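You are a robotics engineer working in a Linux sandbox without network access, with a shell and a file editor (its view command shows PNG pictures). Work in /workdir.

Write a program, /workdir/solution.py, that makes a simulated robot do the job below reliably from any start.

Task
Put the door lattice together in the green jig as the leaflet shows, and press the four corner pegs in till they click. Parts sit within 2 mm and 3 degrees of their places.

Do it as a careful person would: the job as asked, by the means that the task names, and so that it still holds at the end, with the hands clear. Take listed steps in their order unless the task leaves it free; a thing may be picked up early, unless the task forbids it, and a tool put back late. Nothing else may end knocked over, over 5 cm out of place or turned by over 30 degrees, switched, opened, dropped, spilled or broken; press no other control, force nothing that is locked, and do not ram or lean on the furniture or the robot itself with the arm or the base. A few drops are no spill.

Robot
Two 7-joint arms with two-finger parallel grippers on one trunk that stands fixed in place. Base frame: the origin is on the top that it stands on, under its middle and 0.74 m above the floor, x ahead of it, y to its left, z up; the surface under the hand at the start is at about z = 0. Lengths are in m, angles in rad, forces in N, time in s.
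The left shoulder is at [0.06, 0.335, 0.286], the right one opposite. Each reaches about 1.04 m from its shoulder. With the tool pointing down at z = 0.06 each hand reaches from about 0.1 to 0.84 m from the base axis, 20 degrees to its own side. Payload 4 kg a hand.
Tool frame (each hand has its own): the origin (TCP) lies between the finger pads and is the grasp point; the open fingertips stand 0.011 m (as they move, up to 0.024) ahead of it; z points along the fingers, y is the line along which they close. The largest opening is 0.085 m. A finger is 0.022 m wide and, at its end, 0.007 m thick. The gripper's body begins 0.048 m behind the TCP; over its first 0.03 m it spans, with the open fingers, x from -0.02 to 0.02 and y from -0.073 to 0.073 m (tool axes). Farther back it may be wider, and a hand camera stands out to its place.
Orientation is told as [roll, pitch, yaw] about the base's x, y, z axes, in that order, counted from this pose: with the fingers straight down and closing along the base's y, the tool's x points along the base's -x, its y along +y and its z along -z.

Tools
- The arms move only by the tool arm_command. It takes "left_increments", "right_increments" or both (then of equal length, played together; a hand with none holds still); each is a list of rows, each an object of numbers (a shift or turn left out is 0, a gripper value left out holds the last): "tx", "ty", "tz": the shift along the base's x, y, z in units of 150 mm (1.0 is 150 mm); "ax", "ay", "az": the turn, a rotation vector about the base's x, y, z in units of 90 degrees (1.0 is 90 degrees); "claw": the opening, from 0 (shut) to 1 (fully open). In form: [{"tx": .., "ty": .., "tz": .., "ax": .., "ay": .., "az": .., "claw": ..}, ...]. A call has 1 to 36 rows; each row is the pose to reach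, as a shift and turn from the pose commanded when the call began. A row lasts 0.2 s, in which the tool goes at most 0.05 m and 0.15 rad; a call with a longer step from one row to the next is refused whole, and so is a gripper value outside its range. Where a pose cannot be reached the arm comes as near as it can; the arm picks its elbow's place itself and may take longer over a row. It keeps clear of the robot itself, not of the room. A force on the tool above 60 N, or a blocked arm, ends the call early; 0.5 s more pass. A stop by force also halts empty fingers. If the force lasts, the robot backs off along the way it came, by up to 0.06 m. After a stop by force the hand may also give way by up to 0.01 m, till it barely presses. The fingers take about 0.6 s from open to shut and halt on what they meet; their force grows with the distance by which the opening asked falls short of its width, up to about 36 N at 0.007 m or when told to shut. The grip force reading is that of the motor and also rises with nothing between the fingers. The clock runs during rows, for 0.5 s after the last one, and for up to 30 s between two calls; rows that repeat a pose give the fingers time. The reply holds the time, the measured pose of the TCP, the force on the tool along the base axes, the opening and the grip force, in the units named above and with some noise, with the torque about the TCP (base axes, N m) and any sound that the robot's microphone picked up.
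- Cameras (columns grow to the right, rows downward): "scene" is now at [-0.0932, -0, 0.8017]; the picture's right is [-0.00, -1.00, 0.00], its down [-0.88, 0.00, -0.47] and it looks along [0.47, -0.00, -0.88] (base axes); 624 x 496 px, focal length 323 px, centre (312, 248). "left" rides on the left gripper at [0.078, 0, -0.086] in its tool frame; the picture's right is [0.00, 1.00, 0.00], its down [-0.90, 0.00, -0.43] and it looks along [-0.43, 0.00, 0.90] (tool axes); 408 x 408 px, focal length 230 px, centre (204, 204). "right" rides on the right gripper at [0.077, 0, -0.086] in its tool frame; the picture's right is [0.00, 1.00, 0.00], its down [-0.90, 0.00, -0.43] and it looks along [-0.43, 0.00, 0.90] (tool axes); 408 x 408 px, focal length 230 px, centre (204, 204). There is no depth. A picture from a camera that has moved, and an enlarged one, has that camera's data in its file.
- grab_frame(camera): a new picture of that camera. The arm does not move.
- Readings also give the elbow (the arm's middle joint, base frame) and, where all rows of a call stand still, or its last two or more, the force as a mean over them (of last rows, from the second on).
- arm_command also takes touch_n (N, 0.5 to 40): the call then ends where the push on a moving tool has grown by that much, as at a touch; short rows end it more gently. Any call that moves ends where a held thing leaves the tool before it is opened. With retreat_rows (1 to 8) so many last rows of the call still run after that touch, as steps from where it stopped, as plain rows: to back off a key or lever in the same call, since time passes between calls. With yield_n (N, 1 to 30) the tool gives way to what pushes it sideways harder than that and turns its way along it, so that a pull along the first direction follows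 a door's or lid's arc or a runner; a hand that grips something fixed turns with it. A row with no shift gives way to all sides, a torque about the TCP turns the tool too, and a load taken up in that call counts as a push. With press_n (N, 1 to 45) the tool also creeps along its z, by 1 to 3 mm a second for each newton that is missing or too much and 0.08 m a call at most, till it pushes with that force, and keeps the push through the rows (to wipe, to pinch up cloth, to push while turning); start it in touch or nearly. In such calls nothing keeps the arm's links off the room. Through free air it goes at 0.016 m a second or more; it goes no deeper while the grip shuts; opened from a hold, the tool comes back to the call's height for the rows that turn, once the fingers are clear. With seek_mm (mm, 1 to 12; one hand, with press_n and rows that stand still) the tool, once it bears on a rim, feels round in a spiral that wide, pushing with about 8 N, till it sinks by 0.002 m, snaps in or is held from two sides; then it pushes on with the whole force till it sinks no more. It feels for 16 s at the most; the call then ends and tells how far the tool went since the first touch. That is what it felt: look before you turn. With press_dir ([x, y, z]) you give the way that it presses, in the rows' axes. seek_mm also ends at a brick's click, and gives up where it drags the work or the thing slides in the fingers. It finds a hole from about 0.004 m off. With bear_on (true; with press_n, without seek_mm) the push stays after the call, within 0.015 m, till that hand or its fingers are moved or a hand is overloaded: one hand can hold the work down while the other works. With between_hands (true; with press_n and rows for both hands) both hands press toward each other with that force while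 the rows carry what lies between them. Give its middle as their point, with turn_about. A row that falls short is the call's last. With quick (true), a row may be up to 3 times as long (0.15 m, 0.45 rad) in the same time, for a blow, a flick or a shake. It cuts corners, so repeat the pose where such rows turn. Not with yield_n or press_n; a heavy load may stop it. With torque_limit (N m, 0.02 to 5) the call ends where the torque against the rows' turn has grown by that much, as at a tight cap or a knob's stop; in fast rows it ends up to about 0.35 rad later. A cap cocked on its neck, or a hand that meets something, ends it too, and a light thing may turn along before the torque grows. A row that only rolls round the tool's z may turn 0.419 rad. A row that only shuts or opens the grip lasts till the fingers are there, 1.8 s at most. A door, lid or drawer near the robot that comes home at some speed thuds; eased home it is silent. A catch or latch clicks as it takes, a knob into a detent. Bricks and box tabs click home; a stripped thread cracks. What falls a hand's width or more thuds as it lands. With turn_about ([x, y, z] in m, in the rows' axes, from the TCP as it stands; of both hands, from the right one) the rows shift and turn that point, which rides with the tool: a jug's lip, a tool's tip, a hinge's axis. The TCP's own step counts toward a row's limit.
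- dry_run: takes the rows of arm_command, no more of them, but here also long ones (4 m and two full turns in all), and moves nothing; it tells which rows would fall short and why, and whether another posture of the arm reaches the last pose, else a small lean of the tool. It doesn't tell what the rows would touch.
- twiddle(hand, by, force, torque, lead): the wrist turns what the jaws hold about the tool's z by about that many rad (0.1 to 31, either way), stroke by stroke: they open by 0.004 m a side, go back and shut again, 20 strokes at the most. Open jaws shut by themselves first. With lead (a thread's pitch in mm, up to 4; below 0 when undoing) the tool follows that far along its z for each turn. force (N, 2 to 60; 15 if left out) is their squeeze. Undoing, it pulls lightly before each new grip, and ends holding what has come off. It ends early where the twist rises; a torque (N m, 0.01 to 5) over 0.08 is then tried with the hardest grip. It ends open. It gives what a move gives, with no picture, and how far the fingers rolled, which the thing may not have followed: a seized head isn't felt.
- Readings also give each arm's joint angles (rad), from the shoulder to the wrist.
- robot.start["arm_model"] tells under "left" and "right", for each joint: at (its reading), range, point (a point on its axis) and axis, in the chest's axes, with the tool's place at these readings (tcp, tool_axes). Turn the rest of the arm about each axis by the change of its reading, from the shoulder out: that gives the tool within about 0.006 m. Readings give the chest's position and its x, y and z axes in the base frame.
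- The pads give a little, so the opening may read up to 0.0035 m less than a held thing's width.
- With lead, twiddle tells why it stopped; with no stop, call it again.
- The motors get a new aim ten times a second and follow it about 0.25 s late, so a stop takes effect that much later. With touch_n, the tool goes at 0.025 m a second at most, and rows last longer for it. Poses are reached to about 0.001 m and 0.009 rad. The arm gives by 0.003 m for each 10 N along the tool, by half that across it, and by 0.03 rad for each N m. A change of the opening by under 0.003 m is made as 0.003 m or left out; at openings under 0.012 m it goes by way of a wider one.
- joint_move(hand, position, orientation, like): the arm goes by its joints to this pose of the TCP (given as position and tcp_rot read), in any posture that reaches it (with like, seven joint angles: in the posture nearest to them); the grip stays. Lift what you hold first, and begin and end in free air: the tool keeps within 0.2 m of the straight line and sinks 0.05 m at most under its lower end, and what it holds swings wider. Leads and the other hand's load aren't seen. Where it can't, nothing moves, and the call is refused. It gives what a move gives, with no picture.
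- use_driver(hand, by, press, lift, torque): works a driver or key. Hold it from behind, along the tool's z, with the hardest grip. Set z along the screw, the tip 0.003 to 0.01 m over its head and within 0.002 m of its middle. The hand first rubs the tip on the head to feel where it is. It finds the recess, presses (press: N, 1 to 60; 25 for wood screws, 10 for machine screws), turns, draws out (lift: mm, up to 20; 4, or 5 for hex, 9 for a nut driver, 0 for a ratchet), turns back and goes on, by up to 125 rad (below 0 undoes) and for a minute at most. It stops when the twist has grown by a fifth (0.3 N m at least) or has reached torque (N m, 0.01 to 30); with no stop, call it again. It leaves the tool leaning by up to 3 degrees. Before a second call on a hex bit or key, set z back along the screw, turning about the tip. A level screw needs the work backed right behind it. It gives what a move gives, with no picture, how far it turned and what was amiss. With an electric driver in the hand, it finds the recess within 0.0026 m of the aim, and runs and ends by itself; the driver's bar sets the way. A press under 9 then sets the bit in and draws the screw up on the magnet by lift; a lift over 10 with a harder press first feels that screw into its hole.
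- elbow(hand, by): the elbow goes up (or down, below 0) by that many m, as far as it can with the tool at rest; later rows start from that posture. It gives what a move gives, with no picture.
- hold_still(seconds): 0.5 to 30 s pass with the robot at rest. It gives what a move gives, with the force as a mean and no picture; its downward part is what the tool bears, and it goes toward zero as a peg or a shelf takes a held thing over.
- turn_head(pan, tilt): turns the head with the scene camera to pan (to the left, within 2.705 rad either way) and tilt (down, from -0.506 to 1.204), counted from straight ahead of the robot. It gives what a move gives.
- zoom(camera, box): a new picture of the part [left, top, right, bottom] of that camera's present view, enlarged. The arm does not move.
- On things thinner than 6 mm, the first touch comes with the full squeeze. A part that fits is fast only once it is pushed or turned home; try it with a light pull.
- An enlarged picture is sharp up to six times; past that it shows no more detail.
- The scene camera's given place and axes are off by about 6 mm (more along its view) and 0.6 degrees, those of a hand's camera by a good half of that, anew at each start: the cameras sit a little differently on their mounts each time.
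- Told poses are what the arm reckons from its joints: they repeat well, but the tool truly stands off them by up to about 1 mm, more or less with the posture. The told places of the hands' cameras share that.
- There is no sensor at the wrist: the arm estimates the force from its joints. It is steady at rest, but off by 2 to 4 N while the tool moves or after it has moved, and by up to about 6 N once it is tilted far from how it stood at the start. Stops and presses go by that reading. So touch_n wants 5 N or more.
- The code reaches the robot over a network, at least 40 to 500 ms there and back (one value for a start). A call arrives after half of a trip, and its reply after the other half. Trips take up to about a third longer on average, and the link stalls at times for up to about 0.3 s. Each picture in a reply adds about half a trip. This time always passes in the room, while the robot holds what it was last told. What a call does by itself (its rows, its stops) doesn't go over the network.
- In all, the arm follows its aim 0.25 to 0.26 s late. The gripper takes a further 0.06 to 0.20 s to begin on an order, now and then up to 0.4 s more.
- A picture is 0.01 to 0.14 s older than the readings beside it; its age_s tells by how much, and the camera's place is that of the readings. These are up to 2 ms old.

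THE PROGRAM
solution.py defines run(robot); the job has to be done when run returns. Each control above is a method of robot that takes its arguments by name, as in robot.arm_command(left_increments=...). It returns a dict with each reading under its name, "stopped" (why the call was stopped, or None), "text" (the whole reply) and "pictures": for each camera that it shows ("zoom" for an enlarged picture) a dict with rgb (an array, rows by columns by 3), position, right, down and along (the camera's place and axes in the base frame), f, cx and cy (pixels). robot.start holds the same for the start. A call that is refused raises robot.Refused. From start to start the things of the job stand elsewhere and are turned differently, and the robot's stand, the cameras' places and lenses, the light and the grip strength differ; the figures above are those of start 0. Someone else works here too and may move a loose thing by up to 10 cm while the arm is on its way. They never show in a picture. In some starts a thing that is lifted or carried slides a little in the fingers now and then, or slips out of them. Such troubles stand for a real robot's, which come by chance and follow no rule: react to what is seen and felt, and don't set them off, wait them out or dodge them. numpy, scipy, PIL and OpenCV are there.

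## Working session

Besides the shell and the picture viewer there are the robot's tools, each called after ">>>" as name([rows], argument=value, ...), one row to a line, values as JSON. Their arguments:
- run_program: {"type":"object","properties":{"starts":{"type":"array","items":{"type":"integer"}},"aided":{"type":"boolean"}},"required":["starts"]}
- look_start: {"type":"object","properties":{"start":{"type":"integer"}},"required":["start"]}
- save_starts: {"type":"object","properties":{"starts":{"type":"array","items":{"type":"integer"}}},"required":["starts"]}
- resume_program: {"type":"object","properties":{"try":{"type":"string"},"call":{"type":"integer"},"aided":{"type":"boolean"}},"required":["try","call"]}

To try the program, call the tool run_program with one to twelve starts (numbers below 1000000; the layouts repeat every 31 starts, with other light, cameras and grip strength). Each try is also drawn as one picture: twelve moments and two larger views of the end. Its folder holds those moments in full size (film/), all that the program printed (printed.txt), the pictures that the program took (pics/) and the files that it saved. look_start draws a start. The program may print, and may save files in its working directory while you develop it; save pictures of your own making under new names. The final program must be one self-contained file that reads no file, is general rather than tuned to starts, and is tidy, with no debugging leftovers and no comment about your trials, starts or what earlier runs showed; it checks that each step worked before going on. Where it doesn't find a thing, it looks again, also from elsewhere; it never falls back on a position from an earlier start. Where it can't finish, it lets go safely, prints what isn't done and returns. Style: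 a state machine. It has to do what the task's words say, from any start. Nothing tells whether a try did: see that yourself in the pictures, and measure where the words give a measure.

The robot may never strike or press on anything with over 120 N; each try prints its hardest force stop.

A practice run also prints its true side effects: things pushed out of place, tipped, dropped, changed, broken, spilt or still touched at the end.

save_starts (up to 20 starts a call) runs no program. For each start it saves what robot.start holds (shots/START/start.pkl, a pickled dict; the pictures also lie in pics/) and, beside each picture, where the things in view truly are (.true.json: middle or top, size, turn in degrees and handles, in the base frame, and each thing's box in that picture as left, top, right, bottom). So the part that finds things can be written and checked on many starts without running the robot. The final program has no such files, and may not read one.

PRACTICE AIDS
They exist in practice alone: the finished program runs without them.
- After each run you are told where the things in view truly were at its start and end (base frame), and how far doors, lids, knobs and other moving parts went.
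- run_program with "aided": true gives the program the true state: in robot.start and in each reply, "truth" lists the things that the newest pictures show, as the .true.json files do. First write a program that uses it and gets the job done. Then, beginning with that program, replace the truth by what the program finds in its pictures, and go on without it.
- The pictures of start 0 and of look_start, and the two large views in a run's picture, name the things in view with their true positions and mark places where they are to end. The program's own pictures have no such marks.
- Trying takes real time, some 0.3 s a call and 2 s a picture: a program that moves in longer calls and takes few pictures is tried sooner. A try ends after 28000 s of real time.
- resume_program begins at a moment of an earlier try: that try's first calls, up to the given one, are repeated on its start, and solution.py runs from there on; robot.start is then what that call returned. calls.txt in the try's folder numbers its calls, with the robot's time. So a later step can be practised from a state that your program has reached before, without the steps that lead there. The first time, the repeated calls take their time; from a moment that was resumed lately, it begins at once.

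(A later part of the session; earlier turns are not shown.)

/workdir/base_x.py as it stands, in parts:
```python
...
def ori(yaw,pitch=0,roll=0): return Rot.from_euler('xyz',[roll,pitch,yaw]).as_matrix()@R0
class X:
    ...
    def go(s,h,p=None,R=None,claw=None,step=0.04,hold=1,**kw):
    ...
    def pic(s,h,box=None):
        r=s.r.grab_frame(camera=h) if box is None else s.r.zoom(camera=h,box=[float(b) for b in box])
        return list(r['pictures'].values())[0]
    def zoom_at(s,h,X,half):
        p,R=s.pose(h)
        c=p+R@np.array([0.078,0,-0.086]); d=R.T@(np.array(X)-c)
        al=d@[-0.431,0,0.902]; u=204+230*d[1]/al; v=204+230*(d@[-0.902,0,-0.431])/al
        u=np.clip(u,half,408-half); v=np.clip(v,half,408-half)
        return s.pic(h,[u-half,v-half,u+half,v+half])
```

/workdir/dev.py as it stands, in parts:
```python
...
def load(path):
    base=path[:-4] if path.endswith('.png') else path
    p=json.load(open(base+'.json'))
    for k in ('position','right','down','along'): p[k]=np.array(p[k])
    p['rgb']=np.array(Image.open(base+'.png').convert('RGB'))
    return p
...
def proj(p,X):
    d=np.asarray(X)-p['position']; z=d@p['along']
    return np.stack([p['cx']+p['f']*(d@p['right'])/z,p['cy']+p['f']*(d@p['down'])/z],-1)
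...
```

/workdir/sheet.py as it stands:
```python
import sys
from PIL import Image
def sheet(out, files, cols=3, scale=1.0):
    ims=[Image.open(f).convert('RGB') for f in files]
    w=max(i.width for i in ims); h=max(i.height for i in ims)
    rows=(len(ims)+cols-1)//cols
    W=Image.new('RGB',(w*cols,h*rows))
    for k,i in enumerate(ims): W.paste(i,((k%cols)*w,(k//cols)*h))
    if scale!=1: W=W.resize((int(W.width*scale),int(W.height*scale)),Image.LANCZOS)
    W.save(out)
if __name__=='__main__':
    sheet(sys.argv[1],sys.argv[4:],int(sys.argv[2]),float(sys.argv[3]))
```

View /workdir/pics/a.png

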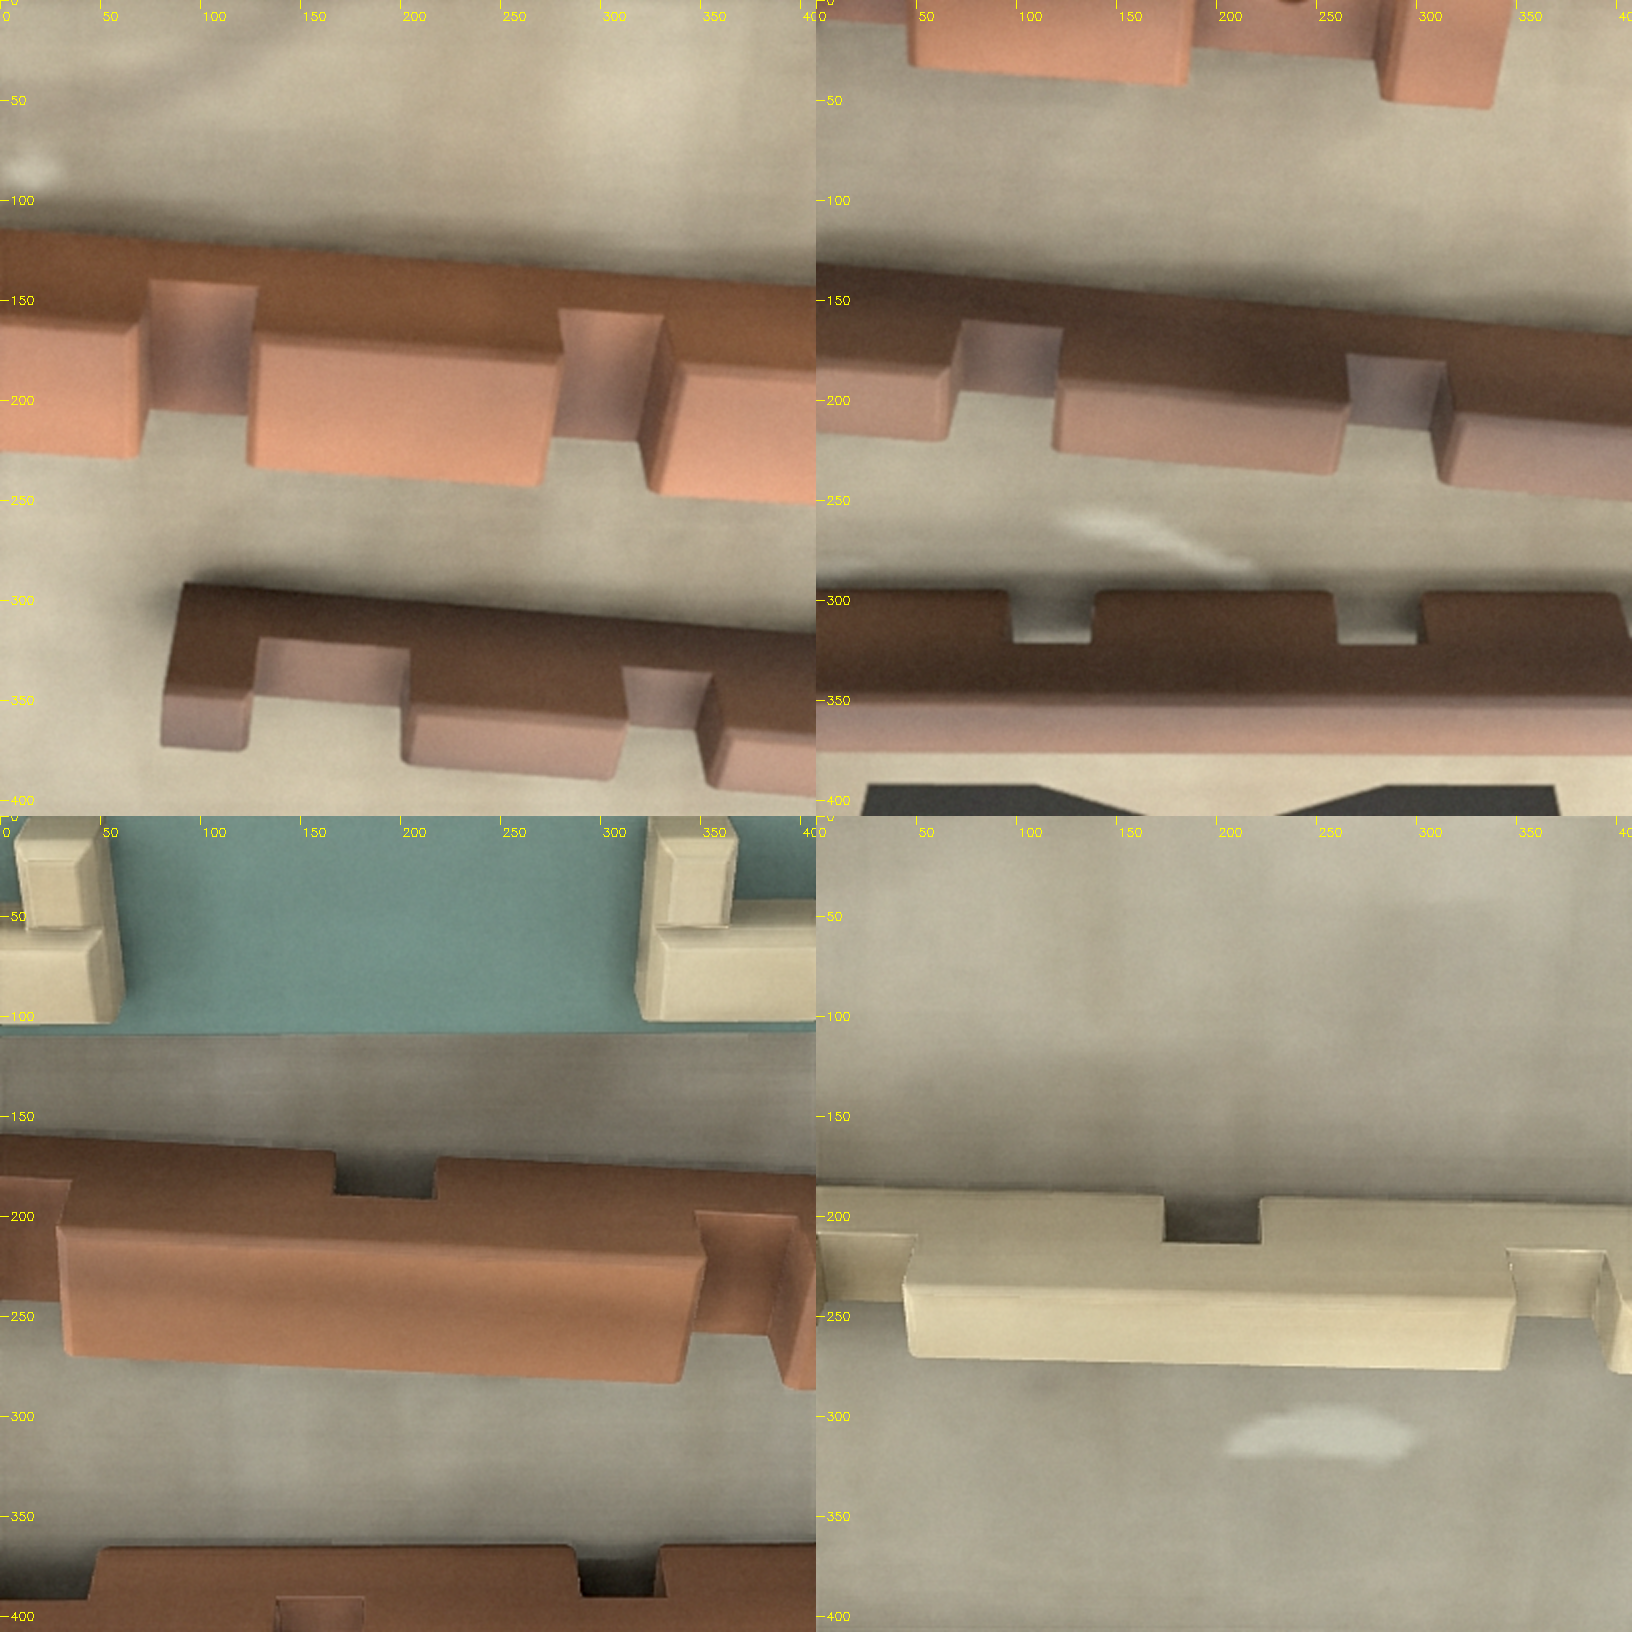

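```bash
cd /workdir && cat >> dev.py <<'EOF'
def rect(p,cx,cy,z,hx,hy,res=0.00025,yaw=0):
    a=np.arange(-hx,hx,res); b=np.arange(-hy,hy,res)
    A,B=np.meshgrid(a,b)
    X=np.stack([cx+A*np.cos(yaw)+B*np.sin(yaw),cy+A*np.sin(yaw)-B*np.cos(yaw),A*0+z],-1)
    uv=(proj(p,X)-0.5).astype(np.float32)
    im=cv2.remap(p['rgb'],uv[...,0],uv[...,1],cv2.INTER_CUBIC)
    im=(255*np.clip(im*1.6/255,0,1)**0.8).astype(np.uint8)
    for k in range(int(-hx*100),int(hx*100)+1):
        u=int(round((k/100+hx)/res)); cv2.line(im,(u,0),(u,6),(255,255,0),1)
        if k%2==0: cv2.putText(im,str(k*10),(u-8,18),0,0.35,(255,255,0))
    for k in range(int(-hy*100),int(hy*100)+1):
        u=int(round((hy-k/100)/res)); cv2.line(im,(0,u),(6,u),(255,255,0),1)
        if k%2==0: cv2.putText(im,str(k*10),(8,u+3),0,0.35,(255,255,0))
    return im
def vstack(out,ims):
    w=max(i.shape[1] for i in ims)
    Image.fromarray(np.vstack([np.pad(i,((0,3),(0,w-i.shape[1]),(0,0))) for i in ims])).save(out)
EOF
python3 -c "
from dev import *
d='runs/004_start0/pics/'; e='runs/003_start0/pics/'
vstack('pics/a.png',[rect(load(e+'010_zoom'),0.3987,0.2892,0.018,0.15,0.025,yaw=-0.072),
rect(load(d+'028_left'),0.3987,0.2892,0.018,0.15,0.025,yaw=-0.072),
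rect(load(d+'053_right'),0.3081,-0.1374,0.018,0.15,0.025,yaw=-0.066),
rect(load(d+'053_right'),0.35,-0.085,0.018,0.15,0.025),
rect(load(d+'016_left'),0.35,0.195,0.018,0.15,0.025),
rect(load(d+'014_zoom'),0.262,0.195,0.018,0.04,0.02,res=0.0001),
])
"
```

```text
(no output)
```

View /workdir/pics/a.png

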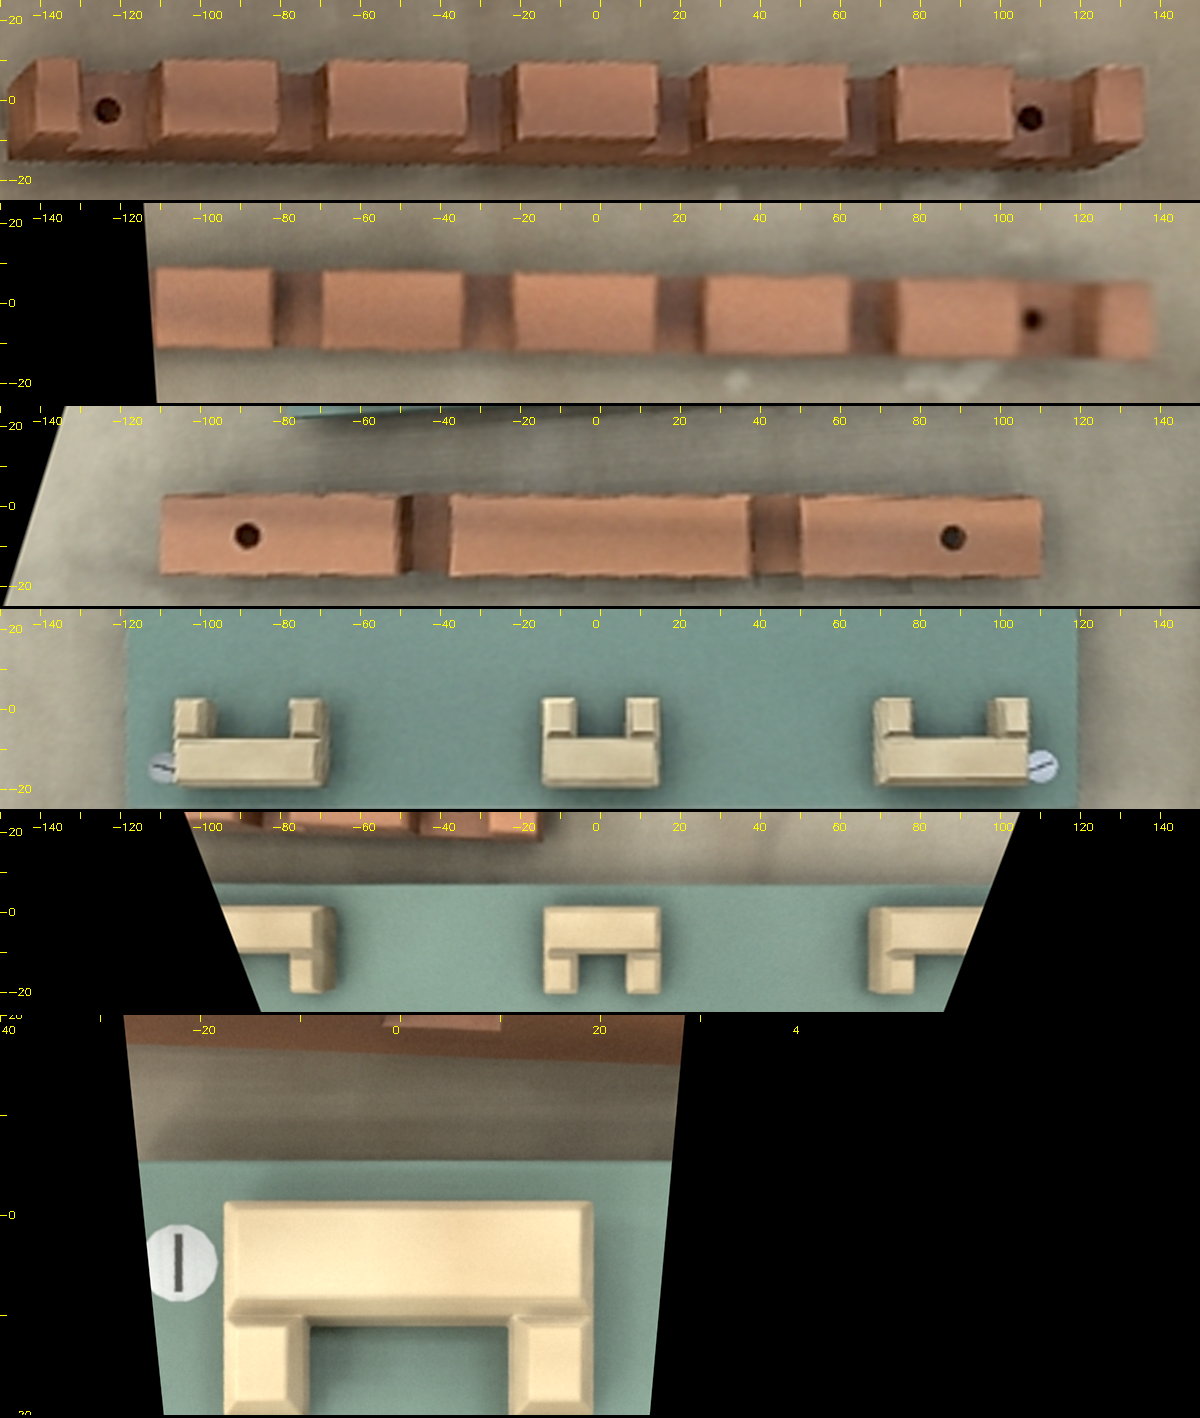

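```bash
mkdir -p /workdir/src && cd /workdir && cat > src/a_geom.py <<'EOF'
import math
from dataclasses import dataclass, field

import cv2
import numpy as np
from scipy import ndimage
from scipy.spatial.transform import Rotation

MM = 0.001
DEG = math.pi / 180
UP = np.array([0.0, 0.0, 1.0])


# ---------------------------------------------------------------- poses

def pose(xyz=(0, 0, 0), turn=(0, 0, 0)):
    """4 x 4 pose from a shift and a rotation vector."""
    T = np.eye(4)
    T[:3, :3] = cv2.Rodrigues(np.array(turn, float))[0]
    T[:3, 3] = xyz
    return T


def flat(x, y, z=0.0, yaw=0.0):
    return pose((x, y, z), (0, 0, yaw))


def inverse(T):
    out = np.eye(4)
    out[:3, :3] = T[:3, :3].T
    out[:3, 3] = -T[:3, :3].T @ T[:3, 3]
    return out


def carry(T, points):
    return np.asarray(points, float) @ T[:3, :3].T + T[:3, 3]


def shifted(T, by):
    out = T.copy()
    out[:3, 3] += by
    return out


def turn_of(T):
    return Rotation.from_matrix(T[:3, :3]).as_rotvec()


def heading(T):
    return math.atan2(T[1, 0], T[0, 0])


def wrap(angle, period=2 * math.pi):
    return (angle + period / 2) % period - period / 2


def unit(v):
    return v / np.maximum(np.linalg.norm(v, axis=-1, keepdims=True), 1e-12)


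# ---------------------------------------------------------------- solids

class Solid:
    """A convex solid, lofted through rings of corners that rise along z."""

    def __init__(self, rings):
        rings = np.array(rings, float)
        after = np.roll(rings, -1, axis=1)
        sides = unit(np.cross(after[:-1] - rings[:-1], rings[1:] - rings[:-1]))
        cap = np.tile(UP, (1, rings.shape[1], 1))
        self.corners = rings.reshape(-1, 3)
        self.normals = np.vstack([sides.reshape(-1, 3), -UP, UP])
        self.offsets = (self.corners @ self.normals.T).max(axis=0)
        round_it = np.stack([rings, after, np.vstack([-cap, sides]), np.vstack([sides, cap])], axis=2)
        up_it = np.stack([rings[:-1], rings[1:], sides, np.roll(sides, 1, axis=1)], axis=2)
        # An edge is its two ends and the normals of its two faces.
        self.edges = np.vstack([round_it.reshape(-1, 4, 3), up_it.reshape(-1, 4, 3)])


def box(x, y, z, top=0.0, bottom=0.0):
    """A box over these spans; top and bottom are the chamfers of those faces."""
    (x0, x1), (y0, y1), (z0, z1) = sorted(x), sorted(y), sorted(z)
    levels = [(z0, bottom)] + [(z0 + bottom, 0)] * (bottom > 0) + [(z1 - top, 0)] * (top > 0) + [(z1, top)]
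    return Solid([[(x0 + c, y0 + c, h), (x1 - c, y0 + c, h), (x1 - c, y1 - c, h), (x0 + c, y1 - c, h)]
                  for h, c in levels])


def circle(x, y, z, radius, count=16):
    a = np.arange(count) * 2 * math.pi / count
    return np.stack([x + radius * np.cos(a), y + radius * np.sin(a), np.full(count, z)], axis=1)


def turned(profile):
    """A round solid from (height, radius) pairs."""
    return Solid([circle(0, 0, z, r) for z, r in profile])


class Body:
    """A union of convex solids, with round holes (x, y, z, radius) in faces that look up."""

    def __init__(self, solids, holes=()):
        most = max(len(s.offsets) for s in solids)
        self.normals = np.array([np.resize(s.normals, (most, 3)) for s in solids])
        self.offsets = np.array([np.resize(s.offsets, most) for s in solids])
        self.edges = np.vstack([s.edges for s in solids])
        corners = np.vstack([s.corners for s in solids])
        self.low, self.high = corners.min(axis=0), corners.max(axis=0)
        rims = [circle(*hole, count=12) for hole in holes]
        self.rims = np.array([(a, b, (a + b) / 2 - rim.mean(axis=0))
                              for rim in rims for a, b in zip(rim, np.roll(rim, -1, axis=0))]).reshape(-1, 3, 3)

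    def strike(self, eye, points):
        """Where the rays from eye to the points first meet the body (1 is at the point, inf is never)."""
        rays = points - eye
        rays = np.where(rays == 0, 1e-12, rays)
        a, b = (self.low - eye) / rays, (self.high - eye) / rays
        near = np.minimum(a, b).max(axis=1) <= np.maximum(a, b).min(axis=1)
        out = np.full(len(points), np.inf)
        if near.any():
            slope = (rays[near] @ self.normals.reshape(-1, 3).T).reshape(-1, *self.offsets.shape)
            slope[slope == 0] = 1e-12
            t = (self.offsets - self.normals @ eye) / slope
            enter = np.where(slope < 0, t, -np.inf).max(axis=2)
            leave = np.where(slope > 0, t, np.inf).min(axis=2)
            out[near] = np.where((enter <= leave) & (leave > 0), enter, np.inf).min(axis=1)
        return out

    def distance(self, points):
        """A lower bound of the points' distance from the body, below 0 inside it."""
        side = (points @ self.normals.reshape(-1, 3).T).reshape(-1, *self.offsets.shape) - self.offsets
        return side.max(axis=2).min(axis=1)

    def contour(self, eye):
        """The edges at which a solid turns away from the eye: ends, outward directions, and which are rims."""
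        a, b, n1, n2 = self.edges.transpose(1, 0, 2)
        keep = (((eye - a) * n1).sum(axis=1) > 0) != (((eye - a) * n2).sum(axis=1) > 0)
        rims = self.rims[unit(eye - self.rims[:, 0])[:, 2] > 0.3]
        return (np.vstack([a[keep], rims[:, 0]]), np.vstack([b[keep], rims[:, 1]]),
                np.vstack([(n1 + n2)[keep], -rims[:, 2]]), np.arange(keep.sum() + len(rims)) >= keep.sum())
EOF
cat > meas.py <<'EOF'
# offline: fit dimensions + calibration from many views
import sys; sys.path.insert(0,'src')
from a_geom import *
from dev import load
from scipy.optimize import least_squares
def camT(p):
    T=np.eye(4); M=np.stack([p['right'],p['down'],p['along']],1); u,_,v=np.linalg.svd(M); T[:3,:3]=u@v; T[:3,3]=p['position']; return T
def pj(p,Xc): return np.stack([p['cx']+p['f']*Xc[:,0]/Xc[:,2],p['cy']+p['f']*Xc[:,1]/Xc[:,2]],1)
def samples(body,T,p,spacing=5):
    """T: body->camera. returns edge index, t, normal"""
    eye=inverse(T)[:3,3]
    a,b,n1,n2=body.edges.transpose(1,0,2)
    keep=np.where((((eye-a)*n1).sum(1)>0)!=(((eye-a)*n2).sum(1)>0))[0]
    A=np.vstack([a[keep],body.rims[:,0]]);B=np.vstack([b[keep],body.rims[:,1]]);O=np.vstack([(n1+n2)[keep],-body.rims[:,2]])
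    ids=np.r_[keep,len(a)+np.arange(len(body.rims))]
    L=np.linalg.norm(A-B,axis=1); dist=np.linalg.norm((A+B)/2-eye,axis=1)
    n=np.round(L/dist*p['f']/spacing+0.2).astype(int)
    k=np.repeat(np.arange(len(A)),n); t=np.concatenate([(np.arange(m)+.5)/m for m in n if m>0]) if n.sum() else np.zeros(0)
    X=A[k]+t[:,None]*(B-A)[k]
    m=unit(np.cross(A-eye,B-eye)); m*=np.sign((m*O).sum(1))[:,None]; m=m[k]
    Xc=carry(T,X); uv=pj(p,Xc); H,W=p['rgb'].shape[:2]
    ok=(Xc[:,2]>0.02)&(uv[:,0]>4)&(uv[:,0]<W-4)&(uv[:,1]>4)&(uv[:,1]<H-4)
    k,t,X,m,uv=k[ok],t[ok],X[ok],m[ok],uv[ok]
    rim=ids[k]>=len(a)
    d=np.linalg.norm(X-eye,axis=1)[:,None]
    h1=body.strike(eye,X+m*2e-5); h2=body.strike(eye,X+m*d*3/p['f'])
    ok=np.where(rim,(h1>0.995)&(eye[2]>X[:,2]),np.isinf(h1)&np.isinf(h2))
    nrm=unit((m@T[:3,:3].T)[:,:2])
    return ids[k][ok],t[ok],uv[ok],nrm[ok]
def pts(body,ids,t):
    A=np.vstack([body.edges[:,0],body.rims[:,0]]);B=np.vstack([body.edges[:,1],body.rims[:,1]])
    return A[ids]+t[:,None]*(B-A)[ids]
def search(p,uv,n,R):
    if 'sm' not in p: p['sm']=cv2.GaussianBlur(p['rgb'].astype(np.float32),(0,0),0.7)
    s=np.arange(-R-3,R+3.01,0.5); tg=n[:,::-1]*[1,-1]
    prof=0
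    for o in (-1.5,0,1.5):
        q=(uv[:,None]+s[None,:,None]*n[:,None]+o*tg[:,None]-0.5).astype(np.float32)
        prof=prof+cv2.remap(p['sm'],q[...,0],q[...,1],cv2.INTER_LINEAR,borderMode=cv2.BORDER_REPLICATE)/3
    g=np.linalg.norm(prof[:,8:-4]-prof[:,4:-8],axis=2); s=s[6:-6]
    li=np.log(prof[:,:-12]+8);lo=np.log(prof[:,12:]+8); dl=li-lo; ch=np.linalg.norm(dl-dl.mean(2,keepdims=True),axis=2)
    dark=lambda x:(x.max(2)<48)&(x[...,0]<x[...,2]*1.25+3)
    pk=(g[:,1:-1]>=g[:,:-2])&(g[:,1:-1]>g[:,2:])
    sc=np.where(pk,(g*np.minimum(ch+0.02,0.15)*~dark(prof[:,:-12])*np.exp(-0.5*(s/R)**2))[:,1:-1],0)
    j=sc.argmax(1)+1; i=np.arange(len(j))
    a,b,c=g[i,j-1],g[i,j],g[i,j+1]
    off=s[j]+0.25*(a-c)/np.minimum(a-2*b+c,-1e-6)
    ok=(sc.max(1)>0.25)&~dark(prof[:,12:])[i,j]
    return uv+off[:,None]*n,ok
EOF
cat base_x.py > solution.py; cat >> solution.py <<'EOF'
def run(robot):
    x=X(robot); pi=np.pi
    x.go('right',[0.3,-0.55,0.25],ori(-pi/2))
    def views(h,L):
        for p,yaw,pitch,zs in L:
            x.go(h,p,ori(yaw*pi/180,pitch*pi/180),hold=2); x.pic(h)
            for q,half in zs: x.zoom_at(h,q,half)
    c=lambda i,j:[0.35+0.088*i,0.054+0.142*j,0.015]
    views('left',[([0.40,0.054,0.2],0,0,[]),([0.35,0.10,0.2],90,0,[]),([0.35,0.2,0.07],90,0,[(c(0,1),45),(c(1,1),50)]),
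       ([0.40,0.19,0.06],30,0,[(c(0,1),50),(c(1,1),45)]),
       ([0.38,0.22,0.06],90,-25,[]),([0.38,0.22,0.06],90,25,[(c(0,1),50),(c(1,1),50)]),
       ([0.36,0.2,0.06],180,0,[(c(1,1),50),(c(0,1),45)]),([0.30,0.054,0.2],180,0,[]),([0.35,0.0,0.2],240,0,[]),
       ([0.42,0.30,0.13],170,0,[([0.5,0.283,0.01],70),([0.40,0.29,0.01],70)]),
       ([0.36,0.40,0.14],90,0,[([0.30,0.356,0.01],70),([0.40,0.35,0.01],70),([0.42,0.29,0.01],80),([0.42,0.41,0.01],70),([0.26,0.41,0.01],70)]),
       ([0.40,0.33,0.10],90,20,[([0.42,0.29,0.01],70),([0.40,0.41,0.01],70)]),
       ])
    x.go('left',[0.3,0.55,0.25],ori(pi/2))
    views('right',[([0.36,-0.3,0.14],-90,0,[([0.31,-0.137,0.01],90),([0.36,-0.21,0.01],90),([0.36,-0.38,0.01],90)]),
       ([0.36,-0.30,0.08],-90,20,[([0.40,-0.21,0.01],70),([0.29,-0.21,0.01],70),([0.40,-0.38,0.01],70),([0.31,-0.38,0.01],70)]),
       ([0.34,-0.30,0.12],-180,0,[([0.42,-0.21,0.01],70),([0.44,-0.385,0.01],70)]),
       ([0.30,0.054,0.2],-180,0,[]),([0.35,0.1,0.2],-240,0,[]),([0.35,0.0,0.2],-90,0,[]),([0.35,0.0,0.15],-90,25,[]),([0.40,0.054,0.2],0,0,[]),
       ([0.48,0.05,0.06],-20,0,[([0.5257,0.0741,0.007],34),([0.514,0.029,0.007],34)]),
       ([0.46,0.05,0.06],-150,0,[([0.5257,0.0741,0.007],34),([0.514,0.029,0.007],34)]),
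       ])
    x.go('right',[0.35,0.02,0.07],ori(-pi/2))
    for claw in (1,0.6,0.3,0.15,0):
        x.go('right',claw=claw,hold=4); x.pic('right')
        w=claw*0.0853/2
        for s in ((1,-1) if claw>0.5 else (0,)):
            u=204+s*(w+0.003)/0.115*230; x.pic('right',[u-60,205,u+60,325])
EOF
```

```text
(no output)
```

>>> run_program(starts=[0], aided=true)

```text
start 0: the program ran to its end; ended at 94 s after 94 calls; force stops 0; side effects: none; picture: runs/005_start0/film.png
truly, at the start (base frame, m): 
truly, at the end (base frame, m): 
1.773] None t 49.1
right to [ 0.34 -0.3   0.12] at [0.3401, -0.3002, 0.1205] [0.002, -0.002, -3.142] F [0.7, -0.1, -0.5] gap 0.0853 0.0 q [0.188, 0.26, 0.101, 2.299, -0.044, 0.586, -0.052] None t 53.8
right to [0.3   0.054 0.2  ] at [0.3, 0.0541, 0.1995] [0.002, -0.002, -3.142] F [2.7, 0.3, 0.7] gap 0.0853 0.1 q [0.988, 0.445, -0.03, 1.648, 0.014, 1.051, -1.021] None t 57.5
right to [0.35 0.1  0.2 ] at [0.3504, 0.1006, 0.1997] [0.0, -0.001, 2.095] F [0.7, 0.5, 1.3] gap 0.0853 0.0 q [1.11, 0.586, 0.227, 1.412, -0.138, 1.161, -1.911] None t 60.4
right to [0.35 0.   0.2 ] at [0.3495, -0.0005, 0.2009] [0.0, 0.0, -1.571] F [1.4, 0.5, -1.1] gap 0.0853 0.0 q [0.555, 0.45, -0.419, 1.684, 0.206, 1.049, 0.531] None t 65.5
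right to [0.35 0.   0.15] at [0.3501, 0.0002, 0.1497] [0.004, 0.438, -1.567] F [0.9, 0.9, 0.7] gap 0.0853 0.1 q [0.086, 0.48, -0.689, 2.075, -0.099, 0.401, 0.986] None t 67.6
right to [0.4   0.054 0.2  ] at [0.4, 0.0539, 0.2002] [-0.004, 0.002, -0.002] F [-0.3, 0.9, 0.5] gap 0.0853 0.1 q [0.398, 0.714, -0.815, 1.405, 0.527, 1.251, 1.883] None t 71.3
right to [0.48 0.05 0.06] at [0.4801, 0.0489, 0.0596] [0.004, -0.002, -0.354] F [1.2, 0.1, 0.8] gap 0.0853 0.0 q [0.414, 0.953, -0.62, 1.363, 0.593, 1.009, 1.637] None t 73.6
right to [0.46 0.05 0.06] at [0.4598, 0.0508, 0.0602] [-0.005, 0.002, -2.618] F [2.2, 1.5, 0.2] gap 0.0853 0.0 q [0.723, 0.829, -0.059, 1.436, 0.049, 0.876, -0.269] None t 78.8
right to [0.35 0.02 0.07] at [0.3502, 0.0199, 0.0704] [0.002, 0.004, -1.567] F [1.7, 1.4, -0.7] gap 0.0853 0.1 q [0.651, 0.679, -0.337, 1.794, 0.319, 0.719, 0.412] None t 81.9
right to [0.3502 0.0199 0.0704] at [0.3502, 0.0199, 0.0702] [0.0, 0.002, -1.569] F [1.4, 1.3, -0.5] gap 0.0853 0.1 q [0.651, 0.681, -0.337, 1.794, 0.319, 0.719, 0.412] None t 83.6
right to [0.3502 0.0199 0.0702] at [0.3502, 0.0199, 0.0702] [0.0, 0.002, -1.569] F [1.6, 1.4, -0.6] gap 0.0513 0.0 q [0.651, 0.681, -0.337, 1.794, 0.319, 0.719, 0.412] None t 86.4
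right to [0.3502 0.0199 0.0702] at [0.3503, 0.0199, 0.0702] [0.0, 0.002, -1.569] F [1.8, 1.5, -0.7] gap 0.0251 0.0 q [0.651, 0.681, -0.337, 1.794, 0.319, 0.719, 0.412] None t 89.1
right to [0.3503 0.0199 0.0702] at [0.3503, 0.0199, 0.0702] [0.0, 0.002, -1.569] F [1.5, 1.2, -0.6] gap 0.0132 0.2 q [0.651, 0.681, -0.337, 1.794, 0.319, 0.719, 0.412] None t 91.5
right to [0.3503 0.0199 0.0702] at [0.3503, 0.0199, 0.0702] [0.0, 0.002, -1.569] F [1.7, 1.2, -0.8] gap 0.0 26.8 q [0.651, 0.681, -0.337, 1.794, 0.319, 0.719, 0.412] None t 93.8
```

```bash
cd /workdir && cat > meas2.py <<'EOF'
from meas import *
import glob,pickle,sys
from dev import show
np.set_printoptions(precision=3,suppress=True,linewidth=160)
D0=dict(LL=138,LS=110,WF=10,WT=6,H=20,HF=10,c=1,cb=1,NF=10.3,NT=6.3,p1=24,p2=72,p3=116,q1=44,q2=88,hole=3.3,
  JX=158,JY=122,JZ=10,CH=10,cc=1.5,ce=138.3,cE=150,cs=128,gF=10.3,gT=6.3,GF=18.3,GT=14.3,jq=88,
  ph=13,pr=7.5,sl=21,sr=3.2,tl=4,tr=2,pc=1.3,bias=0)
def bar(d,L,W,top,bot,holes=()):
    out=[];c=d['c'];H=d['H'];hf=d['HF']
    for cuts,z in ((top,(hf,H)),(bot,(0,H-hf if False else hf))):
        e=[-L]+[v for m,w in sorted(cuts) for v in (m-w,m+w)]+[L]
        for a,b in zip(e[::2],e[1::2]):
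            out.append(box((a,b),(-W,W),z,top=c if z[0] else 0,bottom=0 if z[0] else d['cb']))
    return Body(out,holes)
def bodies(d,only=None):
    d={k:v*MM for k,v in d.items()}
    lc=[(s*d[k],d['NT' if k!='p3' else 'NF']) for s in(1,-1) for k in('p1','p2','p3')]
    st=[(s*d['q1'],d['NT']) for s in(1,-1)]; sb=[(0,d['NT']),(d['q2'],d['NF']),(-d['q2'],d['NF'])]
    def jig():
        S=[box((-d['JX'],d['JX']),(-d['JY'],d['JY']),(0,d['JZ']))]; z=(d['JZ'],d['JZ']+d['CH'])
        for s in(1,-1):
            for y,g,G in((d['jq'],d['gF'],d['GF']),(0,d['gT'],d['GT']),(-d['jq'],d['gF'],d['GF'])):
                S.append(box((s*d['ce'],s*d['cE']),(y-G,y+G),z,top=d['cc']))
                for r in(1,-1): S.append(box((s*d['cs'],s*d['ce']),(y+r*g,y+r*G),z,top=d['cc']))
        return S
    mk=dict(rail=lambda:bar(d,d['LL'],d['WF'],lc,[],[(s*d['p3'],0,d['HF'],d['hole']) for s in(1,-1)]),
      up=lambda:bar(d,d['LL'],d['WT'],lc,[]),dn=lambda:bar(d,d['LL'],d['WT'],[],lc),
      stile=lambda:bar(d,d['LS'],d['WF'],st,sb,[(s*d['q2'],0,d['H'],d['hole']) for s in(1,-1)]),pale=lambda:bar(d,d['LS'],d['WT'],st,sb),
      plate=lambda:Body(jig()[:1]),cradles=lambda:Body(jig()[1:]))
    return {k:f() for k,f in mk.items() if only is None or k in only}
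things=[('plate',0.35,0.054,np.pi/2+0.005),('rail',0.396,0.2892,-0.072),('rail',0.194,0.2362,-0.031),('up',0.290,0.355,-0.108),('dn',0.3356,0.411,0.006),
 ('stile',0.3081,-0.1435,-0.066),('stile',0.3435,-0.217,0.005),('pale',0.3718,-0.39,-0.02)]
V=[]
for run in ('004','005'):
    hand=None
    for f in sorted(glob.glob(f'runs/{run}_start0/pics/*.png'))[3:]:
        n=f.split('_')[-1][:-4]
        if n=='scene': continue
        p=load(f)
        if n!='zoom': hand=n; st=len(set(v['st'] for v in V))
        p.update(hand=hand,st=st,T=camT(p),name=f); V.append(p)
V=V[:-11]
nst=max(v['st'] for v in V)+1
keys=list(D0)
x=dict(d=np.array([D0[k] for k in keys],float),cal=np.zeros((2,6)),st=np.zeros((nst,6)),th=np.array([[t[1],t[2],t[3]] for t in things]),z=np.zeros(1),lens=np.zeros(2))
def cam(v,x):
    c=x['cal'][int(v['hand']=='right')]; s=x['st'][v['st']]
    return v['T']@pose(c[:3]+s[:3],c[3:]+s[3:])
def obj(i,x): return flat(x['th'][i,0],x['th'][i,1],x['z'][0],x['th'][i,2])
items=[(0,'plate'),(0,'cradles')]+[(i,t[0]) for i,t in enumerate(things) if i]
def match(x,Rmm):
    B=bodies(dict(zip(keys,x['d']))); M=[]
    for vi,v in enumerate(V):
        C=inverse(cam(v,x))
        for i,k in items:
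            T=C@obj(i,x)
            ids,t,uv,n=samples(B[k],T,v,spacing=8 if k!='plate' else 20)
            if len(ids)<5: continue
            X=pts(B[k],ids,t); ok=np.ones(len(X),bool); Xw=carry(obj(i,x),X)
            for i2,k2 in items:
                if k2==k and i2==i: continue
                I=inverse(obj(i2,x)); ok&=B[k2].strike(carry(I,cam(v,x)[:3,3]),carry(I,Xw))>0.99
            if ok.sum()<5: continue
            ids,t,uv,n,X=ids[ok],t[ok],uv[ok],n[ok],X[ok]
            z=np.median(carry(T,X)[:,2]); R=max(2,round(Rmm*MM*v['f']/z))
            q,ok=search(v,uv,n,R)
            if ok.sum()>3: M.append((vi,i,k,ids[ok],t[ok],q[ok],n[ok]))
    return M
def pack(x): return np.concatenate([x[k].ravel() for k in x])
def unpack(a):
    o={};i=0
    for k in x: o[k]=a[i:i+x[k].size].reshape(x[k].shape); i+=x[k].size
    return o
cache={}
def res(a,M):
    y=unpack(a); key=y['d'].tobytes()
    if key not in cache: cache.clear(); cache[key]=bodies(dict(zip(keys,y['d'])))
    B=cache[key]; C=[inverse(cam(v,y)) for v in V]; O=[obj(i,y) for i in range(len(things))]; r=[]
    for vi,i,k,ids,t,q,n in M:
        Xc=carry(C[vi]@O[i],pts(B[k],ids,t)); rr=(Xc[:,:2]**2).sum(1)/Xc[:,2]**2
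        Xc[:,:2]*=(1+y['lens'][0]+y['lens'][1]*rr)[:,None]
        r.append(((pj(V[vi],Xc)-q)*n).sum(1)+y['d'][-1])
    return np.concatenate(r)
if __name__=='__main__':
  x0=pack(x)
  for it,Rmm in enumerate([6,4,3,2,1.5,1,0.7,0.5,0.5]):
    free=it>=2
    sig=pack(dict(d=np.full(len(keys),1.0 if free else 1e-3),cal=np.tile([.004]*3+[.01]*3,(2,1)),st=np.tile([.0004]*3+[.001]*3,(nst,1))*(1 if it else .1),th=np.full((len(things),3),0.05),z=np.array([.002]),lens=np.array([.01,.02])*(1 if it>3 else 1e-3)))
    M=match(x,Rmm); a=pack(x); r=res(a,M)
    J=np.stack([(res(a+np.eye(len(a))[j]*sig[j]*1e-2,M)-r)/1e-2 for j in range(len(a))],1)
    dz=np.zeros(len(a))
    for _ in range(15):
        e=r+J@dz; sc=max(0.3,1.5*np.median(abs(e))); w=1/(1+(e/sc)**2)/sc**2/10
        Hs=J.T@(J*w[:,None])+np.eye(len(a)); dz=np.linalg.solve(Hs,-J.T@(w*r)-(a-x0)/sig)
    x=unpack(a+dz*sig); print(it,len(r),np.median(abs(r)),np.median(abs(e)),flush=True)
  sd=unpack(np.sqrt(np.diag(np.linalg.inv(Hs)))*sig)
  print(' '.join(f"{k}={v:.2f}({s:.2f})" for k,v,s in zip(keys,x['d'],sd['d'])))
  print('cal',x['cal']*1000,sd['cal']*1000,'z',x['z'],'lens',x['lens'],sd['lens']); print(x['th']); print('st rms',np.sqrt((x['st']**2).mean(0))*1000)
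  pickle.dump(x,open('meas.pkl','wb'))
EOF
time python3 meas2.py
```

```text
Traceback (most recent call last):
  File "/workdir/meas2.py", line 89, in <module>
    M=match(x,Rmm); a=pack(x); r=res(a,M)
  File "/workdir/meas2.py", line 52, in match
    B=bodies(dict(zip(keys,x['d']))); M=[]
  File "/workdir/meas2.py", line 30, in bodies
    return {k:f() for k,f in mk.items() if only is None or k in only}
              ~^^
  File "/workdir/meas2.py", line 26, in <lambda>
    mk=dict(rail=lambda:bar(d,d['LL'],d['WF'],lc,[],[(s*d['p3'],0,d['HF'],d['hole']) for s in(1,-1)]),
                        ~~~^^^^^^^^^^^^^^^^^^^^^^^^^^^^^^^^^^^^^^^^^^^^^^^^^^^^^^^^^^^^^^^^^^^^^^^^^^
  File "/workdir/meas2.py", line 13, in bar
    out.append(box((a,b),(-W,W),z,top=c if z[0] else 0,bottom=0 if z[0] else d['cb']))
               ~~~^^^^^^^^^^^^^^^^^^^^^^^^^^^^^^^^^^^^^^^^^^^^^^^^^^^^^^^^^^^^^^^^^^^
  File "/workdir/src/a_geom.py", line 83, in box
    levels = [(z0, bottom)] + [(z0 + bottom, 0)] * (bottom > 0) + [(z1 - top, 0)] * (top > 0) + [(z1, top)]
                                                                  ~~~~~~~~~~~~~~~~^~~~~~~~~~~
TypeError: can't multiply sequence by non-int of type 'numpy.bool'

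real	0m1.254s
user	0m1.124s
sys	0m0.189s
```

```bash
cd /workdir && python3 - <<'EOF'
s=open('src/a_geom.py').read()
s=s.replace("""    levels = [(z0, bottom)] + [(z0 + bottom, 0)] * (bottom > 0) + [(z1 - top, 0)] * (top > 0) + [(z1, top)]
""","""    levels = sorted({(z0, bottom), (z0 + bottom, 0), (z1 - top, 0), (z1, top)})
""")
open('src/a_geom.py','w').write(s)
EOF
time python3 meas2.py
```

```text
0 10668 4.07613242790104 1.735331576975289
1 11355 1.478982820505378 0.9102053516425093
2 11582 0.8550365135686038 0.25022533413970993
3 11476 0.24810062637853245 0.24277400182133513
4 11480 0.24394771582026897 0.2430841053720415
5 11466 0.24074992428312797 0.2398306555107068
6 11403 0.23767171858923022 0.2357812865646015
7 11368 0.2351982686774307 0.23523572923663372
8 11372 0.23640981884096982 0.23757950873829747
LL=139.89(0.12) LS=110.00(0.11) WF=9.88(0.02) WT=5.86(0.02) H=18.36(0.20) HF=9.24(0.19) c=0.94(0.14) cb=1.19(0.20) NF=10.36(0.05) NT=6.37(0.03) p1=23.95(0.05) p2=71.93(0.08) p3=117.84(0.11) q1=44.00(0.06) q2=88.01(0.11) hole=3.34(0.05) JX=156.86(0.11) JY=121.55(0.11) JZ=12.20(0.22) CH=8.91(0.68) cc=2.93(0.68) ce=139.71(0.11) cE=151.13(0.11) cs=129.77(0.10) gF=10.42(0.03) gT=6.43(0.03) GF=18.35(0.02) GT=14.37(0.02) jq=88.08(0.07) ph=13.00(1.00) pr=7.50(1.00) sl=21.00(1.00) sr=3.20(1.00) tl=4.00(1.00) tr=2.00(1.00) pc=1.30(1.00) bias=-0.03(0.03)
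cal [[ 0.504  5.559  2.489  4.927  0.553 -2.992]
 [ 1.867 -1.247 -0.522  1.429 -3.606 -2.8  ]] [[0.149 0.266 0.499 0.553 0.48  0.582]
 [0.218 0.293 0.524 0.656 0.668 0.646]] z [0.001] lens [-0.  0.] [0.001 0.001]
[[ 0.351  0.051  1.573]
 [ 0.4    0.288 -0.083]
 [ 0.194  0.235 -0.036]
 [ 0.293  0.355 -0.111]
 [ 0.339  0.411 -0.   ]
 [ 0.308 -0.143 -0.067]
 [ 0.343 -0.218  0.004]
 [ 0.371 -0.393 -0.024]]
st rms [0.161 0.167 0.109 0.29  0.279 0.226]
real	0m40.161s
user	0m44.495s
sys	0m0.419s
```

```bash
cd /workdir && cat > ov.py <<'EOF'
from meas2 import *
x=pickle.load(open('meas.pkl','rb'))
B=bodies(dict(zip(keys,x['d'])))
def ov(v,S=1.5):
    im=(255*np.clip(v['rgb']*1.5/255,0,1)**0.8).astype(np.uint8); im=cv2.resize(im,None,fx=S,fy=S,interpolation=cv2.INTER_CUBIC)
    for i,k in items:
        ids,t,uv,n=samples(B[k],inverse(cam(v,x))@obj(i,x),v,spacing=5)
        for u in uv: cv2.circle(im,(int((u[0]*S-.5)*16),int((u[1]*S-.5)*16)),12,(255,0,255),-1,cv2.LINE_AA,4)
    return im
Z=[v for v in V if '005_start' in v['name'] and 'zoom' in v['name']][:8]
ims=[ov(v) for v in (Z[0],Z[1],Z[2],Z[3],Z[4],Z[6])]
from PIL import Image
Image.fromarray(np.vstack([np.hstack(ims[:3]),np.hstack(ims[3:6])])).save('pics/a.png')
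EOF
python3 ov.py; f=(runs/005_start0/pics/0*.png); n=${#f[@]}; python3 sheet.py pics/b.png 4 1.0 ${f[@]:$((n-12)):12}
```

```text
(no output)
```

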